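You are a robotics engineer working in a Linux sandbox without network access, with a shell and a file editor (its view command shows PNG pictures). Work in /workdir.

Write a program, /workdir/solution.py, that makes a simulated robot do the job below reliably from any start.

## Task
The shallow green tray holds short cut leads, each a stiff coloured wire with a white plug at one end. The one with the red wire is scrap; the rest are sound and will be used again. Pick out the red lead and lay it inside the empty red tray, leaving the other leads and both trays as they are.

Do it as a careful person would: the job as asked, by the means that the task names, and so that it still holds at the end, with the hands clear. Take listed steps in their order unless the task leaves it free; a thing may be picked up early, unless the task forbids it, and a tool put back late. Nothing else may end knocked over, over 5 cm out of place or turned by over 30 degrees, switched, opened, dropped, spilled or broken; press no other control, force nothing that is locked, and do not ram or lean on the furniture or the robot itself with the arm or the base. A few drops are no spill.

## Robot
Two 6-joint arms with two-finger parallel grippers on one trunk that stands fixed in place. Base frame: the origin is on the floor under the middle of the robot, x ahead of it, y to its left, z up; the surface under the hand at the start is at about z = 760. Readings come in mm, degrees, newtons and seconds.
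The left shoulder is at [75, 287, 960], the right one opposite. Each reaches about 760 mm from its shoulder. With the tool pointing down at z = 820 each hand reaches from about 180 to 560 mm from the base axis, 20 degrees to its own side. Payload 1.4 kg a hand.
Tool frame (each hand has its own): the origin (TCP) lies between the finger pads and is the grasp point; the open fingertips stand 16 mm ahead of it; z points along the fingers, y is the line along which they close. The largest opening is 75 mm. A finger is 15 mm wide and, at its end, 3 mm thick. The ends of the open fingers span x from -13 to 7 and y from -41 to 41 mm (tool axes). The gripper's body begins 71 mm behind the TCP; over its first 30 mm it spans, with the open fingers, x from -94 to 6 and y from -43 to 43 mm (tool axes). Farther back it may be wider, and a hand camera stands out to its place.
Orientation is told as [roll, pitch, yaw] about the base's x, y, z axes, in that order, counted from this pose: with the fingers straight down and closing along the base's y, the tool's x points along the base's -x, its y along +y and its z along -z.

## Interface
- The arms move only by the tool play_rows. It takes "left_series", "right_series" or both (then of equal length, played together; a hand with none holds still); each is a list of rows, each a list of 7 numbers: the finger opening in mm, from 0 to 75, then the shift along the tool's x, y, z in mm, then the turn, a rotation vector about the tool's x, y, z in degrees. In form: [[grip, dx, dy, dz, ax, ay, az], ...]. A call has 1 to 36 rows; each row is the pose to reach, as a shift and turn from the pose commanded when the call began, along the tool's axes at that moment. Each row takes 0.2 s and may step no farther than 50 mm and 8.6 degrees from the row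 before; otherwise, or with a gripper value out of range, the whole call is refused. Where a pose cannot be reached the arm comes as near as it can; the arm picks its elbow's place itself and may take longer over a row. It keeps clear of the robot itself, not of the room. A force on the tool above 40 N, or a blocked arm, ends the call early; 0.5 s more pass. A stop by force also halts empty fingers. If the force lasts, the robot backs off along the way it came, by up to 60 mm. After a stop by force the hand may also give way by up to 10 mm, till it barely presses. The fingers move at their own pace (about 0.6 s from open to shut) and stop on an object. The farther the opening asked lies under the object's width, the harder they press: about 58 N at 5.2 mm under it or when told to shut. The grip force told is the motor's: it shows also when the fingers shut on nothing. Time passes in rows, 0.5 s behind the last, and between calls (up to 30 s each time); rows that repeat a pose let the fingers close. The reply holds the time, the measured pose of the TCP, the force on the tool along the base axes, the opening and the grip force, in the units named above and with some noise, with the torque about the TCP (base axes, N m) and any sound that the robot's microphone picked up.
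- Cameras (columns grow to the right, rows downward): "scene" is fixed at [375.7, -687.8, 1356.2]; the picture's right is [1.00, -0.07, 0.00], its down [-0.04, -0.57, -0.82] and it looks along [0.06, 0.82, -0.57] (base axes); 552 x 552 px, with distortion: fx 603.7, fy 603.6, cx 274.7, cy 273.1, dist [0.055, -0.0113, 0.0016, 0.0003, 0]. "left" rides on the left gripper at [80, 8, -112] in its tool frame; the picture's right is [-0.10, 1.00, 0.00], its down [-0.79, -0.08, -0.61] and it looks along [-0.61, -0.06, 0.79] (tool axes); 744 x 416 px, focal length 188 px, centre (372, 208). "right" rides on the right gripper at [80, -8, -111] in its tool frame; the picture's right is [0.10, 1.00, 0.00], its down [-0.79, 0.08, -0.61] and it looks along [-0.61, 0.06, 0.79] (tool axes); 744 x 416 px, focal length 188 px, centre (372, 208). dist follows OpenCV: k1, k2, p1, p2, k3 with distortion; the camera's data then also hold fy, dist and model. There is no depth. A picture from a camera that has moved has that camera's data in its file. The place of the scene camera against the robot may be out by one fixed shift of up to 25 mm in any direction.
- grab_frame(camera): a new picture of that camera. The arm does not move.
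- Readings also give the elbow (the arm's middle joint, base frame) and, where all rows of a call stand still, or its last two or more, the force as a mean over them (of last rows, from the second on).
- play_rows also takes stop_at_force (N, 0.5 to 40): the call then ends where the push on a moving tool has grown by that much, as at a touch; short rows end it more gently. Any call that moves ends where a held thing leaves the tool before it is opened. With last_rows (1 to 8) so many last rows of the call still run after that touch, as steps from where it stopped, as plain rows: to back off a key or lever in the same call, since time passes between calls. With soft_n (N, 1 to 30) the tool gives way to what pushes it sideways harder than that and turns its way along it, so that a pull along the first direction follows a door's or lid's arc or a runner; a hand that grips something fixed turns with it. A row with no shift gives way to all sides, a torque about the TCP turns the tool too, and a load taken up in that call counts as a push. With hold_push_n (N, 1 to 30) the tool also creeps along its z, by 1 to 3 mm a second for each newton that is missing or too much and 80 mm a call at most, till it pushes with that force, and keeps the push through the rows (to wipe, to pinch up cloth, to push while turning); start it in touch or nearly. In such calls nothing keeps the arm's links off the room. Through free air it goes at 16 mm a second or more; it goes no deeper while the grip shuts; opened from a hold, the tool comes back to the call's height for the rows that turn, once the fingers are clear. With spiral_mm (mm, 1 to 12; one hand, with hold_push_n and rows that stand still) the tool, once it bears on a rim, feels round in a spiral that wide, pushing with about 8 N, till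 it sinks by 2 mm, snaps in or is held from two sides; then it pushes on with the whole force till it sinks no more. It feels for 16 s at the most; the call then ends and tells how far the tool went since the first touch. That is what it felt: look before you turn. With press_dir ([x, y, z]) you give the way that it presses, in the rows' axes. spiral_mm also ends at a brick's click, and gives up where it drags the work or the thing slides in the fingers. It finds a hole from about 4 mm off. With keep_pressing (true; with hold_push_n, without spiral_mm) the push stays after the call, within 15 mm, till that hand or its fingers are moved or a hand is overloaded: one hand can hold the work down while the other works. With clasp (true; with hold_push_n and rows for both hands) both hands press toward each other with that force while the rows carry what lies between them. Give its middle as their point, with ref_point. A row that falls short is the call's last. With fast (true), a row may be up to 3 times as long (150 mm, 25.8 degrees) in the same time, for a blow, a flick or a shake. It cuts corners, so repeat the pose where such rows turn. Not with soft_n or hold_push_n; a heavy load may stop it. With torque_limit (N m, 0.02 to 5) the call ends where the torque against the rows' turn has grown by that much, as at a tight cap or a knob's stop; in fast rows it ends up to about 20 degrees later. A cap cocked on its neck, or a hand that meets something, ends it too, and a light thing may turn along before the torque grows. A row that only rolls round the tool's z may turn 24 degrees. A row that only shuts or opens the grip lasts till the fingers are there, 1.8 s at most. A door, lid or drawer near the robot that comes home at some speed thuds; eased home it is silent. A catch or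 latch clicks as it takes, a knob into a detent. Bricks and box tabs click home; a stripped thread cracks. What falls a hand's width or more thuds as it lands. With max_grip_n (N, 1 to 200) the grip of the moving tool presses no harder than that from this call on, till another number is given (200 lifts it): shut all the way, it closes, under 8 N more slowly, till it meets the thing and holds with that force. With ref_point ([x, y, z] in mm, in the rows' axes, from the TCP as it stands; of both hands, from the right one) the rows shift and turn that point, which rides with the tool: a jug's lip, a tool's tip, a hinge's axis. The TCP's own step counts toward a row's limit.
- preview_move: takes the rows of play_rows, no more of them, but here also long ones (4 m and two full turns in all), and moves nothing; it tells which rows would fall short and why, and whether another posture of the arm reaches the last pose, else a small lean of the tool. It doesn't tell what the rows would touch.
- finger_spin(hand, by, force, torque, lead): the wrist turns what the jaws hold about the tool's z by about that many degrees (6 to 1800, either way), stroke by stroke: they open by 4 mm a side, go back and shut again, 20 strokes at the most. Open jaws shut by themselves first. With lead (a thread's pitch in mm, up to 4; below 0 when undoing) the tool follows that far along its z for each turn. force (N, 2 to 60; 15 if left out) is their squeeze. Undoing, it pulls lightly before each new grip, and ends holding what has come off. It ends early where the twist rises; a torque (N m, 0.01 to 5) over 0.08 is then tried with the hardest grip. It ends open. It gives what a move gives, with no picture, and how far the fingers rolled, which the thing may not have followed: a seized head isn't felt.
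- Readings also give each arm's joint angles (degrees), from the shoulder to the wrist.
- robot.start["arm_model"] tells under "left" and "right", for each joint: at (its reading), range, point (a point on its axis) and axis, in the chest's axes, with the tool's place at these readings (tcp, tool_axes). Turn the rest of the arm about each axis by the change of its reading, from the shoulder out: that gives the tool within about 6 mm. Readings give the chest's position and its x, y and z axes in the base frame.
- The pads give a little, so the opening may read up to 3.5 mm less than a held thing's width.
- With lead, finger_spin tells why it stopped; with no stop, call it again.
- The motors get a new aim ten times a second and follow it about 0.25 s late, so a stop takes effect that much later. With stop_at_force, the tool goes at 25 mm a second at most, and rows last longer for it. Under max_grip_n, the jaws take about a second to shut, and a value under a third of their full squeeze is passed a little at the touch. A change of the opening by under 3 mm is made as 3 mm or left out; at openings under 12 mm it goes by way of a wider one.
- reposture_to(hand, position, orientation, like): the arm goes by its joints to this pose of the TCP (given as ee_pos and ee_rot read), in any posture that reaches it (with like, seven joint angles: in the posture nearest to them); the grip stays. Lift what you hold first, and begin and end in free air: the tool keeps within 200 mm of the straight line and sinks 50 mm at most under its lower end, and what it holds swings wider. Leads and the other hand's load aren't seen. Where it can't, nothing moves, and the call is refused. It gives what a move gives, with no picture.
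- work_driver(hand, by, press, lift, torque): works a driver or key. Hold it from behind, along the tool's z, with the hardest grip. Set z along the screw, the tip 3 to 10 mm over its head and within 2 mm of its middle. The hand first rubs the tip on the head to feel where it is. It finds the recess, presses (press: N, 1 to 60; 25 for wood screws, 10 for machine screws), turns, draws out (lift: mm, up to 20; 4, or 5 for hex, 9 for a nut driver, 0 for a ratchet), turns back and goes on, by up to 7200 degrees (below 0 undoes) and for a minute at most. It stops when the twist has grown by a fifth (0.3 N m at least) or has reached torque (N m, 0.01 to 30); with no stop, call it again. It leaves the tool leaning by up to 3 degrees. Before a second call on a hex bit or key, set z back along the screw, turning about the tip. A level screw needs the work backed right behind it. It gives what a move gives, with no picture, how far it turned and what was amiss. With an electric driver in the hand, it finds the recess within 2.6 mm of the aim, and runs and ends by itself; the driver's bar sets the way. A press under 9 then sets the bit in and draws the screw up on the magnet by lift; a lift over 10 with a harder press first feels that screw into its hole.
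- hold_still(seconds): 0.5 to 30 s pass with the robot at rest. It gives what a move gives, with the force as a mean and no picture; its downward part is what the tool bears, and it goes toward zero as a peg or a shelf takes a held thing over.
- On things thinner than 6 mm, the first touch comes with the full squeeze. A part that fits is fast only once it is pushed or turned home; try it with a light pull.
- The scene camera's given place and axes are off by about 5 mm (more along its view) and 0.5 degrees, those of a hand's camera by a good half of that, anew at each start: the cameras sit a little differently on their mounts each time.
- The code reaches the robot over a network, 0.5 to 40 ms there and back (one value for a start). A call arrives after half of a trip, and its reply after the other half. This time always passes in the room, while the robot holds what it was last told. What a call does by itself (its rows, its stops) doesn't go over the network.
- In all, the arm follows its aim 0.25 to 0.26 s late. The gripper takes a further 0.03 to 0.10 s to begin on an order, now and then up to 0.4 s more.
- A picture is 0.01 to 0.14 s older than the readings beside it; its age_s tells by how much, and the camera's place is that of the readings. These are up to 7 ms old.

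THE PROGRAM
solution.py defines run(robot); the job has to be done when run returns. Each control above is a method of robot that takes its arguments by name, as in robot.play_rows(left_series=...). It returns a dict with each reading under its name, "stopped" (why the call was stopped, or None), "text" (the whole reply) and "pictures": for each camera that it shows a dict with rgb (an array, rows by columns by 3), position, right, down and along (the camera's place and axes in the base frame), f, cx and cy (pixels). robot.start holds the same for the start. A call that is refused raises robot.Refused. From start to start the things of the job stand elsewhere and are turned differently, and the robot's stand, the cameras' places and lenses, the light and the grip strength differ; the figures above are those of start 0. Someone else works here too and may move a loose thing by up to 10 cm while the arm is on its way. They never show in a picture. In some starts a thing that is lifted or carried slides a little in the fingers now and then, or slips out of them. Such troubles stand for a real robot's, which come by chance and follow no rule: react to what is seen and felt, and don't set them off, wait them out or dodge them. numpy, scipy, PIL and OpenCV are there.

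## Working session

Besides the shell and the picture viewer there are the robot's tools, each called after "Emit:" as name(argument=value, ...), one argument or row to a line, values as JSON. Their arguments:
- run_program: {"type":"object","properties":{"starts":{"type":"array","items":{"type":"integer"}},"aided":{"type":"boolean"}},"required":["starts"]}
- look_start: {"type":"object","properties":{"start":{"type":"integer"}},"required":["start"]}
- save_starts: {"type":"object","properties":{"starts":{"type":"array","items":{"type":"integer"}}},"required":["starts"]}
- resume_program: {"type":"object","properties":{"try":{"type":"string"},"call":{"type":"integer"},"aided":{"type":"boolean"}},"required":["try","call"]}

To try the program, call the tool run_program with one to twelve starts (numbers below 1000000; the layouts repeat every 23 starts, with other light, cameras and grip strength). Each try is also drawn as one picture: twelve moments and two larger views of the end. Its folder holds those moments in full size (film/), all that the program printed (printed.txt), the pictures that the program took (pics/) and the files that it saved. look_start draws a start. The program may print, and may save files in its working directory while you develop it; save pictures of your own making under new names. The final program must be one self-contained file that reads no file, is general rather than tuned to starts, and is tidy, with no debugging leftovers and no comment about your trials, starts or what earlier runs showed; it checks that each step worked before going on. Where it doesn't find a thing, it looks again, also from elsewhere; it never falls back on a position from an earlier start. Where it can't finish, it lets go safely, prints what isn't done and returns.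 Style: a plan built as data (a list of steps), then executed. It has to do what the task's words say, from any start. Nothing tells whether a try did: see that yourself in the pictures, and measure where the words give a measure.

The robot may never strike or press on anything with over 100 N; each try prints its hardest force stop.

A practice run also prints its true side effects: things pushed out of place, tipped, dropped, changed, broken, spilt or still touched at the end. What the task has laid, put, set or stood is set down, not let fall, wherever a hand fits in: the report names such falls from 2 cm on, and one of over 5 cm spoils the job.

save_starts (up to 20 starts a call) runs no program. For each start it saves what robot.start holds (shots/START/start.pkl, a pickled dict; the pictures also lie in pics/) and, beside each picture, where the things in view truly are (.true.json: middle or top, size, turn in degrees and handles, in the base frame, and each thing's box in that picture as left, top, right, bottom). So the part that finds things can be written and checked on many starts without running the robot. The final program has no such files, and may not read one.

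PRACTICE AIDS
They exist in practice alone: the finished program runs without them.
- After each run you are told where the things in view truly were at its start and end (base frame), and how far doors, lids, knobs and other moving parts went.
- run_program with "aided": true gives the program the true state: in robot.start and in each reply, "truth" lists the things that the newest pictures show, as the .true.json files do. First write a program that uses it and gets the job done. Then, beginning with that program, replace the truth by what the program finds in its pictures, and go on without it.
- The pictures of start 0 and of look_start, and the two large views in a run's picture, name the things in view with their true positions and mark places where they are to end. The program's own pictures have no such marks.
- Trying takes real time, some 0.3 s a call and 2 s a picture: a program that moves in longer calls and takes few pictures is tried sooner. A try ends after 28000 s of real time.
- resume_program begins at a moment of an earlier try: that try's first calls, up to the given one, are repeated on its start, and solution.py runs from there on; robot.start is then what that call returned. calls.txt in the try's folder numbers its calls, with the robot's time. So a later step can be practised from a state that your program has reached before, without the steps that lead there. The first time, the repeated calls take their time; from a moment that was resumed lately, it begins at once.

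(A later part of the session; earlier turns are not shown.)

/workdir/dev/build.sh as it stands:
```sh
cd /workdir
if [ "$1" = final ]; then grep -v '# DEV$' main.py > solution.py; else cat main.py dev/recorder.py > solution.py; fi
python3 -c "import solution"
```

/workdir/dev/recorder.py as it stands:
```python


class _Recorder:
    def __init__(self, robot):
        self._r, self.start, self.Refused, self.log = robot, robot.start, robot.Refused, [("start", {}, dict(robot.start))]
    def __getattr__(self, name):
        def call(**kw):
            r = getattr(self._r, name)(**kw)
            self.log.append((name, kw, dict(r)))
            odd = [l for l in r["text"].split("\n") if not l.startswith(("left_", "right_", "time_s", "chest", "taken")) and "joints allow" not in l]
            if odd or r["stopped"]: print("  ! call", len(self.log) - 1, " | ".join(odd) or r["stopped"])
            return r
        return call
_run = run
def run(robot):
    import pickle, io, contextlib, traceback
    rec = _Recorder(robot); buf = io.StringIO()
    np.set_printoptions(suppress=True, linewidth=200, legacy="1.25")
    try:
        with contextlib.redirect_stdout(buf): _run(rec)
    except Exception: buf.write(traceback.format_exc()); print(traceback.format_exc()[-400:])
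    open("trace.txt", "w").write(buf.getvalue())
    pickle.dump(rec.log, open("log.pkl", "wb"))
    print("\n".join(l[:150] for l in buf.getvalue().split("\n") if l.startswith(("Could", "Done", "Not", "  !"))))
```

```bash
cd /workdir && sed -n 420,1000p main.py
```

```text
    level, level_score = fit_lead(view, lead)
    propped, score = max((fit_lead(view, pose, free=True) for pose in propped_poses(view, lead)), key=lambda fit: fit[1])
    print("  lie", round(level_score, 2), round(score, 2), round(propped.at[2] - 772), round(np.degrees(np.arcsin(propped.axes[2, 0]))))  # DEV
    return propped if score > level_score + 0.09 and propped(LEAD_CORNERS)[:, 2].max() > TABLE + 27 else level


# ---------------------------------------------------------------- the arms

class Arm:
    """One arm. Poses given to and by its methods are true ones, as far as its camera has told."""

    def __init__(self, robot, hand):
        self.robot, self.hand = robot, hand
        self.side = 1 if hand == "left" else -1
        self.reply = robot.start
        self.grip = min(self.gap, WIDE)
        self.error = np.zeros(3)            # height, roll and pitch that the readings miss
        self.offsets = []                   # measurements of the camera's place on its mount
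        model = robot.start["arm_model"][hand]
        joints = np.array(model["point"]) + robot.start["chest position"]
        tool = Pose(np.add(model["tcp"], robot.start["chest position"]), np.transpose(model["tool_axes"]))
        self.base = np.r_[joints[0, :2], joints[1, 2]]
        self.shoulder_out = np.linalg.norm(joints[1] - self.base)
        self.length = np.linalg.norm(joints[3] - joints[1]) + np.linalg.norm(joints[4] - joints[3])
        self.wrist_link = (joints[4] - joints[5]) @ -tool.axes[:, 2]
        self.wrist = tool.inverse()(joints[4]) + self.wrist_link * UP

    @property
    def gap(self):
        return self.reply[self.hand + "_finger_gap"]

    @property
    def reading(self):
        angles = Rotation.from_euler("xyz", self.reply[self.hand + "_ee_rot"], degrees=True)
        return Pose(self.reply[self.hand + "_ee_pos"], angles.as_matrix() @ FINGERS_DOWN)

    @property
    def pose(self):
        return levelling(self.error, self.reading.at) @ self.reading

    def spare_reach(self, places, axes):
        """How much farther the arm could stretch with the tool at these places."""
        axes = turn(*self.error[1:]).T @ axes
        wrist = places - self.error[0] * UP + axes @ self.wrist - self.base
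        out = np.hypot(wrist[..., 0], wrist[..., 1])
        lean = np.arctan2(wrist[..., :2] @ axes[:2, 2] / out, -axes[2, 2])
        return self.length - np.hypot(out - self.shoulder_out - self.wrist_link * np.sin(lean),
                                      wrist[..., 2] + self.wrist_link * np.cos(lean))

    def row(self, goal, share=1.0):
        way = self.pose.inverse() @ goal
        return [self.grip, *(share * np.r_[way.at, Rotation.from_matrix(way.axes).as_rotvec(degrees=True)]).tolist()]

    def rows_to(self, goal, step):
        way = self.row(goal)
        count = int(np.clip(np.ceil(max(np.linalg.norm(way[1:4]) / step, np.linalg.norm(way[4:]) / 6)), 1, 35))
        return [self.row(goal, min(index / count, 1)) for index in range(1, count + 2)]

    def can_reach(self, *poses):
        preview = self.robot.preview_move(**{self.hand + "_series": [self.row(pose) for pose in poses]})
        return "would fall short" not in preview["text"]

    def play(self, rows, **options):
        try:
            self.reply = self.robot.play_rows(**{self.hand + "_series": rows}, **options)
        except self.robot.Refused as refusal:
            raise Trouble(f"the {self.hand} arm refused a move ({refusal})") from None
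        return self.reply["stopped"]

    def move(self, goal, step=30.0, within=20.0):
        """Go straight to `goal` through free air."""
        for _ in range(3):
            stopped = self.play(self.rows_to(goal, step))
            if stopped:
                raise Trouble(f"the {self.hand} arm was stopped ({stopped})")
            if np.linalg.norm(self.pose.at - goal.at) < within:
                return
        if np.linalg.norm(self.pose.at - goal.at) > max(within, 12):
            raise Trouble(f"the {self.hand} arm fell short of its goal")

    def lower(self, goal):
        """Go slowly down to `goal`, or till something is in the way; returns the height that is left."""
        stalls = 0
        for _ in range(6):
            before = self.pose.at[2]
            self.play(self.rows_to(goal, 5.0), stop_at_force=GUARD_FORCE)
            left = self.pose.at[2] - goal.at[2]
            print("  lower", (self.pose.at - goal.at).round(1), self.reply[self.hand + "_ft_force"])  # DEV
            stalls += before - self.pose.at[2] < 1
            if left < 1.5 or stalls == 2:
                break
        return left

    def set_grip(self, opening, **options):
        self.grip = opening
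        self.play([[opening, 0, 0, 0, 0, 0, 0]] * 4, **options)

    def rise(self, z):
        """Go up to z, if the tool is lower, and a little back where the arm is stretched."""
        goal = self.pose.shifted((z - self.pose.at[2]) * UP)
        if self.pose.at[2] < z:
            self.move(self.pulled_in(goal, 2), step=15.0)

    def pulled_in(self, goal, spare):
        """`goal`, drawn back along x till the arm has this much reach to spare."""
        places = goal.at - np.outer(np.arange(0, 400, 4), AHEAD)
        return Pose(places[np.argmax(self.spare_reach(places, goal.axes) > spare)], goal.axes)

    def stand_over(self, point):
        """Go to where the camera overlooks this point, high above everything."""
        self.rise(CARRY_HEIGHT + 30)
        self.grip = WIDE
        self.move(self.pulled_in(Pose((*point[:2], LOOK_HEIGHT), turn(y=-LOOK_TILT) @ FINGERS_DOWN), 15))

    def park(self):
        self.rise(LOOK_HEIGHT - 20)
        halfway = Pose(PARK * (1, self.side, 1), self.pose.axes).shifted(60 * AHEAD)
        if self.pose.at[0] > halfway.at[0] + 100:
            self.move(halfway, step=40.0, within=60.0)
        self.move(Pose(PARK * (1, self.side, 1), FINGERS_DOWN), step=40.0)

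    def look(self):
        """A picture from the hand camera, placed against the fingers but not yet levelled."""
        view = View(self.robot.grab_frame(camera=self.hand)["pictures"][self.hand])
        if self.gap > WIDE - 5:
            offset, score = camera_offset(view, self.reading, self.gap)
            if score > 0.45:
                self.offsets.append(offset)
        offset = np.median(self.offsets, 0) if self.offsets else np.zeros(3)
        return view.moved(Pose(self.reading.axes @ offset))


# ---------------------------------------------------------------- grasping and placing

def grasp(lead, tilt):
    """The tool's pose with the fingertips low on the sides of the plug."""
    axes = turn(y=-tilt) @ FINGERS_DOWN
    return lead.level() @ Pose(6 * AHEAD + (4 - PLUG[2]) * UP - axes @ FINGERTIP, axes)


def finger_points():
    """Points along the edges of both fingers at the narrow opening (tool frame)."""
    back = np.vstack([np.linspace(FINGER_OUTLINE[2], FINGER_OUTLINE[4], 12), np.linspace(FINGER_OUTLINE[4], FINGER_ROOT[0], 6)])
    finger = np.vstack([back, np.linspace(FINGER_OUTLINE[1], FINGER_ROOT[1], 12)]) + NARROW / 2 * LEFT
    return np.vstack([finger, finger * (1, -1, 1)])


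def camera_is_clear(trays, cameras):
    lowest = np.maximum(skyline(trays, cameras, CAMERA_RADIUS + 15), TABLE + GREEN.height)
    return cameras[..., 2] - CAMERA_RADIUS > lowest + 5


def hover(lead):
    return lead.shifted(lead.level().axes @ HOVER)


Placing = namedtuple("Placing", "merit lead")


def best_placing(arm, trays, hold):
    """Where in the red tray to lay the lead, held with the tool at `hold` in its frame, or None.

    Weighs room from the walls against the arm's spare reach, and prefers the lead level."""
    tray, room = trays[RED], RED.half - TRAY_RIM
    spots = np.array([*itertools.product(np.arange(-room[0], room[0], 4), np.arange(-room[1], room[1], 4), [0])])
    footprint = np.vstack([LEAD_CORNERS, PLUG_CORNERS + HOVER * AHEAD])
    fingers = hold(finger_points())
    best = Placing(-np.inf, None)
    for pitch, roll, yaw in itertools.product((0, 4, 8, 12, 16, 22), (0, -10, 10, -20, 20, -30, 30), range(-48, 49, 8)):
        cost = 0.4 * pitch + 0.04 * pitch ** 2 + 0.1 * abs(roll) + 0.008 * roll ** 2 + 0.03 * abs(yaw)
        if -cost < best.merit:
            continue
        axes = turn(z=yaw) @ turn(y=-pitch) @ turn(x=roll)
        height = TRAY_FLOOR - (LEAD_CORNERS @ axes[2]).min()
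        low = fingers[fingers @ axes[2] + height < RED.height + 6]
        outline = (np.vstack([footprint @ turn(z=yaw).T, low @ axes.T]) @ tray.axes)[:, :2]
        clear = np.minimum(room - spots[:, :2] - outline.max(0), room + spots[:, :2] + outline.min(0)).min(1)
        plugs, clear = tray(spots[clear > 4] + height * UP), clear[clear > 4]
        tool = Pose((0, 0, 0), axes) @ hold
        spare = np.minimum(*(arm.spare_reach(plugs + tool.at + way, tool.axes) for way in (0, turn(z=yaw) @ HOVER)))
        merit = -40 * np.exp(-clear / 12) - 30 * np.exp(-spare / 12) - cost
        merit[(spare < 1) | ~camera_is_clear(trays, plugs + tool(CAMERA))] = -np.inf
        if len(merit) and merit.max() > best.merit:
            best = Placing(merit.max(), Pose(plugs[merit.argmax()], axes))
    return best if best.lead else None


def best_tilt(arm, trays, lead):
    """The tilt of a grasp that the arm can take here and that best suits the red tray, or None."""
    options = []
    for tilt in TILTS:
        tool = grasp(lead, tilt)
        if arm.spare_reach(tool.at + 30 * UP, tool.axes) > 3 and camera_is_clear(trays, tool(CAMERA)):
            placing = best_placing(arm, trays, lead.inverse() @ tool)
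            fingers = tool(finger_points())
            cramped = (fingers[:, 2] < skyline(trays, fingers, 3)).any()
            merit = placing.merit - 0.012 * (tilt - 20) ** 2 if placing else tilt - 200
            options.append((merit - 80 * cramped, tilt))
    print("  tilts", [(tilt, round(merit)) for merit, tilt in options])  # DEV
    for _, tilt in sorted(options, reverse=True):
        tool = grasp(lead, tilt)
        if arm.can_reach(tool.shifted(30 * UP), tool, tool.shifted(-10 * AHEAD - 5 * UP)):
            return tilt
    return None


# ---------------------------------------------------------------- the job

class Job:
    """What is known so far, and the steps of the plan."""

    def __init__(self, robot):
        self.robot = robot
        self.arms = [Arm(robot, hand) for hand in ("left", "right")]
        self.arm = None
        self.too_short = None   # the arm that last failed to reach
        self.trays = {}
        self.lead = None        # where the lead lies, or lay before it was picked up
        self.tilt = None
        self.hold = None        # the tool's pose in the lead's frame while the lead is held
        self.goal = None        # where the held lead is to be laid
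        self.done = False

    # Looking

    def scene_view(self):
        """A scene picture, corrected by the trays that it shows."""
        view = View(self.robot.grab_frame(camera="scene")["pictures"]["scene"])
        error, doubt = np.zeros(3), (12, 0.3, 0.3)
        for kind in (RED, GREEN, BLUE):
            seen = find_tray(view, kind, view.pose.at, error, doubt)
            print("  scene", kind.name, seen and (seen.tray.at[:2].round(), round(seen.tray.yaw), round(seen.score, 2)))  # DEV
            if seen:
                self.trays[kind], error, doubt = seen.tray, seen.error, (0.1, 0.01, 0.01)
        return view.moved(levelling(error, view.pose.at))

    def hand_view(self, *kinds):
        """A hand picture, levelled against the first of these trays that it shows, and that tray's kind."""
        arm = self.arm
        view = arm.look()
        for kind in kinds:
            seen = find_tray(view, kind, arm.reading.at, arm.error, (6, 3, 3), self.trays.get(kind))
            print("  hand", kind.name, seen and (seen.tray.at[:2].round(), round(seen.tray.yaw), seen.error.round(1), round(seen.score, 2)))  # DEV
            if seen:
                # A small shift is the cameras' disagreement, which the other trays share.
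                shift = seen.tray.at - self.trays.get(kind, seen.tray).at
                if np.linalg.norm(shift) < 45:
                    self.trays = {other: tray.shifted(shift) for other, tray in self.trays.items()}
                self.trays[kind], arm.error = seen.tray, seen.error
                break
        else:
            kind = None
        return view.moved(levelling(arm.error, arm.reading.at)), kind

    def lookouts(self):
        """Views of the bench, from one place after another."""
        yield self.scene_view()
        for arm in self.arms:
            arm.park()
        yield self.scene_view()
        for self.arm in self.arms:
            for x, kinds in ((300, (GREEN, RED)), (500, (RED, GREEN))):
                self.arm.stand_over((x, 80 * self.arm.side))
                yield self.hand_view(*kinds)[0]
            self.arm.park()

    def locate_lead(self):
        """Find the lead anew with the hand camera; returns how far it is from where it was thought."""
        in_red = depth_inside(RED, self.trays[RED], self.lead.at) > -60
        view, _ = self.hand_view(*((RED, GREEN) if in_red else (GREEN, RED)))
        lead = find_lead(view, self.lead)
        if lead is None:
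            raise Trouble("the hand camera does not see the red lead")
        before, self.lead = self.lead, true_lie(view, lead)
        print("  lead", self.lead.at.round(1), round(self.lead.yaw, 1))  # DEV
        return np.linalg.norm(self.lead.at - before.at)

    def out_of_reach(self, what):
        self.too_short = self.arm
        return Trouble(f"{what} is out of the {self.arm.hand} arm's reach")

    # The steps

    def survey(self):
        self.lead = None
        for view in self.lookouts():
            self.lead = find_lead(view) or self.lead
            print("  seen lead", self.lead and (self.lead.at.round(), round(self.lead.yaw)))  # DEV
            if self.lead and RED in self.trays:
                return
        raise Trouble("the red lead or the red tray is not to be seen")

    def make_room(self):
        idle, self.arm = sorted(self.arms, key=lambda arm: (arm is not self.too_short, arm.side * self.trays[RED].at[1]))
        idle.park()

    def inspect(self):
        for _ in range(3):
            self.arm.stand_over(self.lead.at)
            if self.locate_lead() < 50:
                self.done = lies_in(RED, self.trays[RED], self.lead)
                return
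        raise Trouble("the red lead is not where it was seen")

    def plan_grasp(self):
        self.tilt = best_tilt(self.arm, self.trays, self.lead)
        print("  choose", self.arm.hand, self.tilt)  # DEV
        if self.tilt is None:
            raise self.out_of_reach("the plug")

    def miss(self):
        """How far the tool is from the grasp: along the lead, across it and upward."""
        return (self.arm.pose.at - grasp(self.lead, self.tilt).at) @ self.lead.level().axes

    def line_up(self):
        self.arm.grip = NARROW
        height = 60
        for _ in range(8):
            self.arm.move(self.arm.pulled_in(grasp(self.lead, self.tilt).shifted(height * UP), 0), step=15.0)
            if self.locate_lead() > 35:
                raise Trouble("the red lead is not where it was seen")
            along, across, _ = self.miss()
            print("  miss", self.miss().round(1))  # DEV
            if height < 60 and abs(along) < 6 and abs(across) < 2.5:
                return
            height = 26 if np.hypot(along, across) < 18 else 60
        raise Trouble("the fingers would not line up with the plug")

    def take(self):
        if self.arm.lower(grasp(self.lead, self.tilt)) > 7:
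            raise Trouble("something is under the fingers")
        self.arm.look()  # DEV
        self.arm.set_grip(SHUT, max_grip_n=GRIP_FORCE)
        print("  gap", self.arm.gap, self.arm.reply[self.arm.hand + "_finger_force"])  # DEV
        self.check_grip()
        tool = self.lead.inverse() @ grasp(self.lead, self.tilt).shifted(self.lead.level().axes @ (self.miss() * (1, 0, 1)))
        self.hold = tool

    def holding(self):
        return self.arm.grip == SHUT and abs(self.arm.gap - 2 * PLUG[1]) < 5

    def check_grip(self):
        if not self.holding():
            raise Trouble("the plug is not between the fingers")

    def carry_to(self, lead, **options):
        self.arm.move(self.arm.pulled_in(lead @ self.hold, 0), **options)
        self.check_grip()

    def lift(self):
        self.carry_to(self.lead.shifted(max(CARRY_HEIGHT - self.lead.at[2], 45) * UP), step=15.0, within=7.0)
        self.arm.look()  # DEV

    def choose_goal(self):
        placing = best_placing(self.arm, self.trays, self.hold)
        print("  placing", placing and (round(placing.merit, 1), placing.lead.at.round(), Rotation.from_matrix(placing.lead.axes).as_euler("ZYX", degrees=True).round()))  # DEV
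        self.goal = placing and placing.lead

    def carry(self):
        self.choose_goal()
        lookout = (self.goal or Pose(self.trays[RED].at - 55 * AHEAD)).level()
        self.carry_to(Pose((*lookout(-30 * AHEAD)[:2], CARRY_HEIGHT), lookout.axes), step=20.0)
        planned_for = None
        for _ in range(4):
            if not self.hand_view(RED)[1]:
                raise Trouble("the hand camera does not see the red tray")
            tray = self.trays[RED]
            if planned_for is None or np.linalg.norm(tray.at - planned_for.at) > 6:
                self.choose_goal()
                if self.goal is None:
                    raise self.out_of_reach("the red tray")
            else:
                self.goal = self.goal.shifted(tray.at - planned_for.at)
                if np.hypot(*(self.arm.pose.at - (hover(self.goal) @ self.hold).at)[:2]) < 8:
                    return
            planned_for = tray
            self.carry_to(hover(self.goal), step=15.0)
        raise Trouble("the lead would not line up over the red tray")

    def set_down(self):
        left = self.arm.lower((self.goal @ self.hold).shifted(-1.5 * UP))
        self.check_grip()
        if left > 15:
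            raise Trouble("the lead does not get down to the tray's floor")

    def let_go(self):
        self.arm.set_grip(NARROW - 3)
        self.lead = Pose((*self.goal.at[:2], TABLE + TRAY_FLOOR + PLUG[2]), self.goal.level().axes)
        self.arm.move(self.arm.pulled_in(hover(self.goal) @ self.hold, 0), step=12.0)

    def confirm(self):
        self.inspect()
        if not self.done:
            raise Trouble("the lead does not lie wholly inside the red tray")

    def back_off(self):
        """Lay a held lead back where it was taken from, and get the hand clear."""
        if self.arm is None:
            return
        if self.holding():
            self.arm.rise(CARRY_HEIGHT + 10)
            self.lift()
            self.goal = self.lead
            self.arm.lower(self.goal @ self.hold)
        if self.arm.grip == SHUT:
            self.arm.set_grip(NARROW)
        self.arm.park()


PLAN = [
    ("find the red lead and the red tray", Job.survey),
    ("choose an arm and move the other aside", Job.make_room),
    ("look at the lead from above", Job.inspect),
    ("plan the grasp", Job.plan_grasp),
    ("line the fingers up with the plug", Job.line_up),
    ("take the plug", Job.take),
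    ("lift the lead out", Job.lift),
    ("carry it over the red tray", Job.carry),
    ("set it down", Job.set_down),
    ("let go", Job.let_go),
    ("see that it lies in the red tray", Job.confirm),
]


def attempt(job, steps):
    """Work through the steps till the job is done or one of them fails."""
    for name, step in steps:
        print("--", name, max(arm.reply["time_s"] for arm in job.arms))  # DEV
        try:
            step(job)
        except Trouble as trouble:
            print(f"Could not {name}: {trouble}.")
            return
        if job.done:
            return


def run(robot):
    job = Job(robot)
    for _ in range(ATTEMPTS):
        attempt(job, PLAN)
        attempt(job, [("get the hand clear", Job.back_off)])
        if job.done:
            print("Done: the red lead lies in the red tray.")
            return
    print("Not done: the red lead is not in the red tray.")
```

```bash
cd /workdir && cat runs/008_start1/trace.txt; echo ------; cat runs/008_start14/trace.txt; ls runs/008_start1 runs/008_start1/film
```

```text
-- find the red lead and the red tray 0.0
  scene red tray (array([696.,  50.]), 48, 0.61)
  scene green tray (array([389.,  36.]), 0, 0.64)
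  scene blue tray (array([445., 431.]), 179, 0.53)
  lead quality 0.93
  seen lead (array([336.,  37., 772.]), 0)
-- choose an arm and move the other aside 0.0
-- look at the lead from above 5.1
  hand green tray (array([364.,  45.]), 177, array([-1.2, -0.1, -0.3]), 0.61)
  lead quality 1.2
  lie 0.62 0.64 -2 6
  lead [310.1  47.8 772. ] -2.4
-- plan the grasp 6.6
  tilts [(0, -40), (5, -32), (10, -29), (15, -24), (20, -21), (24, -21), (28, -19), (32, -17), (36, -18), (39, -17), (42, -18)]
  ! call 5 left hand would fall short: row 2, 3 (row 2: the arm would meet the robot's body; short by 24.0 mm and 0.0 degrees; no clear posture reaches the last pose from here; it does with the tool turned by [-9.0, 11.0, -5.0] degrees about the base axes)
  ! call 6 left hand would fall short: row 1, 2, 3 (row 1: the arm would meet the robot's body; short by 11.0 mm and 2.0 degrees; no clear posture reaches the last pose from here; it does with the tool turned by [-16.0, 22.0, -13.0] degrees about the base axes)
  ! call 7 left hand would fall short: row 1, 2, 3 (row 1: the arm would meet the robot's body; short by 6.0 mm and 1.0 degrees; no clear posture reaches the last pose from here; it does with the tool turned by [1.0, 15.0, 0.0] degrees about the base axes)
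  ! call 8 left hand would fall short: row 1, 2, 3 (row 1: the arm would meet the robot's body; short by 17.0 mm and 4.0 degrees; no clear posture reaches the last pose from here; it does with the tool turned by [-15.0, 22.0, -14.0] degrees about the base axes)
  ! call 9 left hand would fall short: row 3 (row 3: the arm would meet the robot's body; short by 8.0 mm and 0.0 degrees; no clear posture reaches the last pose from here; it does with the tool turned by [-9.0, 11.0, -5.0] degrees about the base axes)
  ! call 10 every row is in reach
  choose left 20
-- line the fingers up with the plug 6.6
  hand green tray (array([363.,  44.]), 177, array([-1.1, -0.1, -0.2]), 0.55)
  lead quality 1.12
  lie 0.6 0.61 -3 3
  lead [308.3  46.2 772. ] -2.5
  miss [ 5.1 -0.2 61.9]
  hand green tray (array([362.,  43.]), 177, array([-1.2,  0. , -0.2]), 0.52)
  lead quality 1.02
  lie 0.6 0.62 -5 3
  lead [308.7  45.2 772. ] -2.3
  miss [-1.1  3.3 24.9]
  hand green tray (array([362.,  43.]), 177, array([-0.9, -0. , -0.3]), 0.5)
  lead quality 1.01
  lie 0.6 0.63 -6 2
  lead [308.8  45.2 772. ] -2.1
  miss [-1.9  2.7 24.5]
  hand green tray (array([363.,  43.]), 177, array([-1.1, -0.2, -0.2]), 0.51)
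  lead quality 0.95
  lie 0.57 0.6 -6 2
  lead [309.3  45.  772. ] -2.0
  miss [-1.4  0.4 24.2]
-- take the plug 22.6
  lower [ 2.7 -4.   2.9] [1.5, 0.0, 1.1]
  lower [-0.2 -0.2 -0.9] [0.4, 0.3, 0.9]
  gap 17.1 30.9
-- lift the lead out 29.4
-- carry it over the red tray 32.1
  placing (-23.1, array([635.,  14., 775.]), array([ 48.,   0., -30.]))
  hand red tray (array([673.,  56.]), 46, array([-2.8,  0.2, -0.9]), 0.46)
  placing (-24.5, array([631.,  12., 775.]), array([ 48.,   0., -30.]))
  hand red tray (array([676.,  62.]), 46, array([-3.2, -0.8,  0.3]), 0.49)
  placing (-23.4, array([634.,  18., 775.]), array([ 48.,   0., -30.]))
  hand red tray (array([675.,  62.]), 46, array([-2.5, -0.7,  0.3]), 0.5)
-- set it down 40.2
  lower [0.1 0.7 8.2] [-2.8, 0.2, 0.8]
  lower [ 2.6 -0.6  3.2] [0.9, -0.9, 1.2]
  lower [ 1.8 -0.9  1.2] [-3.0, 0.2, 2.6]
-- let go 45.8
-- see that it lies in the red tray 50.4
  hand red tray (array([671.,  52.]), 46, array([-2.7, -0.9,  0.1]), 0.54)
  lead quality 0.46
  lie 0.39 0.42 -4 13
  lead [636.1   3.5 772. ] 50.5
-- get the hand clear 54.3
Done: the red lead lies in the red tray.
------
-- find the red lead and the red tray 0.0
  scene red tray (array([715., -16.]), 91, 0.66)
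  scene green tray (array([488., -19.]), 1, 0.47)
  scene blue tray (array([537., 378.]), 1, 0.53)
  lead quality 0.94
  seen lead (array([438., -19., 772.]), 1)
-- choose an arm and move the other aside 0.0
-- look at the lead from above 5.4
  hand green tray (array([483., -12.]), 179, array([ 4.3,  1.2, -3.7]), 0.63)
  lead quality 1.38
  lie 0.7 0.7 -1 -1
  lead [428.2  -9.9 772. ] -1.7
-- plan the grasp 7.8
  tilts [(5, -195), (10, -88), (15, -71), (20, -59), (24, -51), (28, -45), (32, -41), (36, -39), (39, -39), (42, -39)]
  ! call 5 every row is in reach
  choose right 36
-- line the fingers up with the plug 7.8
  hand green tray (array([486., -10.]), 179, array([ 7.2,  1.3, -3.6]), 0.58)
  lead quality 1.15
  lie 0.62 0.64 -5 1
  lead [431.2  -9.5 772. ] -0.8
  miss [-6.5 -1.1 55.4]
  hand green tray (array([487., -11.]), 178, array([ 8.1,  1.5, -3.7]), 0.56)
  lead quality 1.03
  lie 0.59 0.59 -1 0
  lead [431.2 -10.5 772. ] -1.0
  miss [-2.   1.5 35. ]
-- take the plug 17.6
  lower [-2.3  0.2  0.5] [-2.6, -2.1, 2.1]
  gap 17.4 31.0
-- lift the lead out 24.3
-- carry it over the red tray 27.9
  placing (-39.5, array([667., -61., 775.]), array([ 8., -8., 10.]))
  hand red tray (array([703., -14.]), 89, array([ 4.1, -0. , -3.4]), 0.57)
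  placing (-30.5, array([654., -61., 775.]), array([ 8., -8., 10.]))
  hand red tray (array([708.,  -7.]), 89, array([10.2, -0.4, -3.8]), 0.55)
  placing (-33.4, array([660., -55., 775.]), array([ 8., -8., 10.]))
  hand red tray (array([707.,  -7.]), 89, array([10.1, -0.3, -4. ]), 0.58)
-- set it down 35.0
  lower [-4.8 -0.8  2.1] [-13.3, -6.0, 3.5]
  lower [1.6 1.8 3. ] [-7.9, -3.1, 1.4]
  lower [1.9 1.4 3. ] [-5.2, -2.2, 1.4]
-- let go 41.4
-- see that it lies in the red tray 45.8
  hand red tray (array([703., -14.]), 89, array([ 4.1,  0.4, -3.6]), 0.49)
  lead quality 0.45
  lie 0.41 0.48 -2 -7
  lead [656.9 -58.  772. ] 9.5
-- get the hand clear 49.9
Done: the red lead lies in the red tray.
runs/008_start1:
calls.txt
film
film.png
log.pkl
pics
printed.txt
solution.py
trace.txt

runs/008_start1/film:
00_0s.png
01_0s.png
02_5s.png
03_11s.png
04_16s.png
05_23s.png
06_35s.png
07_40s.png
08_46s.png
09_52s.png
10_59s.png
11_61s.png
```

```bash
cd /workdir && for s in 2 5 16 10; do echo "== $s"; grep -E "lie|quality|lower|gap|placing|miss|choose|Could" runs/008_start$s/trace.txt | cut -c1-120; done; cat runs/008_start1/printed.txt | tail -40 | cut -c1-250
```

```text
== 2
  lead quality 0.97
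-- choose an arm and move the other aside 0.0
  lead quality 1.4
  lie 0.71 0.72 -4 1
  choose right 28
  lead quality 1.19
  lie 0.61 0.65 -6 2
  miss [ 7.1  4.  62.3]
  lead quality 1.32
  lie 0.7 0.73 -5 1
  miss [ 0.3 -2.7 27.4]
  lead quality 1.23
  lie 0.67 0.71 -5 1
  miss [ 0.5 -1.7 22.9]
  lower [2.  3.8 2.1] [-0.4, 0.1, 2.0]
  lower [-1.3 -0.8 -2.5] [0.8, 0.5, 0.4]
  gap 17.3 33.4
  placing (-8.6, array([588., -11., 774.]), array([ 0., -4., 10.]))
  placing (-8.4, array([595., -25., 774.]), array([ 0., -4., 10.]))
  lower [ 4.1 -0.1 15.3] [-6.7, -3.3, 0.6]
  lower [ 2.2 -0.5  2.2] [-2.6, -1.1, 2.1]
  lower [1.3 1.2 1.6] [-5.4, -2.4, 2.7]
  lower [1.5 0.4 1.8] [-2.3, -1.3, 2.5]
-- see that it lies in the red tray 43.9
  lead quality 0.65
  lie 0.49 0.49 10 -3
Done: the red lead lies in the red tray.
== 5
  lead quality 0.65
-- choose an arm and move the other aside 0.0
  lead quality 1.26
  lie 0.64 0.65 -3 -1
  choose right 15
  lead quality 1.0
  lie 0.53 0.56 -9 23
  miss [ 6.   4.1 62.7]
  lead quality 1.01
  lie 0.54 0.56 -5 2
  miss [ 0.9  6.6 26.3]
  lead quality 1.12
  lie 0.59 0.61 -5 1
  miss [-5.1  0.4 20.8]
  lower [0.8 5.2 4.2] [-1.5, 0.1, 1.4]
  lower [-0.1  1.  -1.5] [0.5, -0.2, 1.6]
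  gap 17.1 31.5
  placing (-8.7, array([544., -64., 773.]), array([40., -4.,  0.]))
  placing (-8.6, array([558., -74., 773.]), array([40., -4.,  0.]))
  lower [3.7 2.5 1.6] [-7.5, -4.0, -0.1]
  lower [3.8 2.3 1.3] [6.7, 1.9, 2.9]
-- see that it lies in the red tray 41.1
  lead quality 0.35
  lie 0.32 0.37 -5 23
Done: the red lead lies in the red tray.
== 16
  lead quality 0.65
-- choose an arm and move the other aside 0.0
  lead quality 1.25
  lie 0.65 0.66 -4 0
  choose right 20
  lead quality 1.1
  lie 0.59 0.59 -2 2
  miss [ 7.3  5.1 64.7]
  lead quality 1.08
  lie 0.59 0.6 -3 0
  miss [ 1.8  1.6 25. ]
  lower [-0.8  2.7  0.8] [0.1, -0.4, 1.1]
  gap 17.0 32.2
  placing (-9.1, array([580., -32., 775.]), array([-32.,   0.,  20.]))
  placing (-9.8, array([587., -35., 775.]), array([-32.,   0.,  20.]))
  lower [ 7.9  5.8 20.8] [-0.5, 0.6, 1.0]
  lower [ 1.8  1.7 -0.5] [1.3, 0.8, 1.5]
-- see that it lies in the red tray 38.4
  lead quality 0.5
  lie 0.45 0.48 -5 4
Done: the red lead lies in the red tray.
== 10
  lead quality 0.95
-- choose an arm and move the other aside 0.0
  lead quality 1.26
  lie 0.64 0.68 -4 7
  choose left 39
  lead quality 0.79
  lie 0.54 0.57 -3 -1
  miss [ 4.8  0.1 53.9]
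  lead quality 0.53
  lie 0.55 0.56 -1 0
  miss [ 3.5  1.3 34.9]
  lower [-0.   2.1 -1. ] [-0.1, -0.4, 1.9]
  gap 17.2 32.5
  placing (-28.9, array([681., 104., 774.]), array([  8.,  -4., -10.]))
  placing (-30.3, array([688.,  89., 776.]), array([  0.,  -4., -20.]))
  lower [ 3.9  0.5 14.9] [-1.5, -0.2, 1.2]
  lower [0.9 0.1 0.8] [-5.0, 1.0, 1.9]
-- see that it lies in the red tray 39.9
  lead quality 0.49
  lie 0.47 0.5 10 -4
Done: the red lead lies in the red tray.
  ! call 5 left hand would fall short: row 2, 3 (row 2: the arm would meet the robot's body; short by 24.0 mm and 0.0 degrees; no clear posture reache
  ! call 6 left hand would fall short: row 1, 2, 3 (row 1: the arm would meet the robot's body; short by 11.0 mm and 2.0 degrees; no clear posture rea
  ! call 7 left hand would fall short: row 1, 2, 3 (row 1: the arm would meet the robot's body; short by 6.0 mm and 1.0 degrees; no clear posture reac
  ! call 8 left hand would fall short: row 1, 2, 3 (row 1: the arm would meet the robot's body; short by 17.0 mm and 4.0 degrees; no clear posture rea
  ! call 9 left hand would fall short: row 3 (row 3: the arm would meet the robot's body; short by 8.0 mm and 0.0 degrees; no clear posture reaches th
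  ! call 10 every row is in reach
Done: the red lead lies in the red tray.
```

```bash
cd /workdir && sed -i 's/if odd or r\["stopped"\]: print/if (odd or r["stopped"]) and name != "preview_move": print/' dev/recorder.py && sed -i 's/l\[:150\]/l[:130]/' dev/recorder.py && sh dev/build.sh && grep -n "preview" dev/recorder.py
```

```text
11:            if (odd or r["stopped"]) and name != "preview_move": print("  ! call", len(self.log) - 1, " | ".join(odd) or r["stopped"])
```

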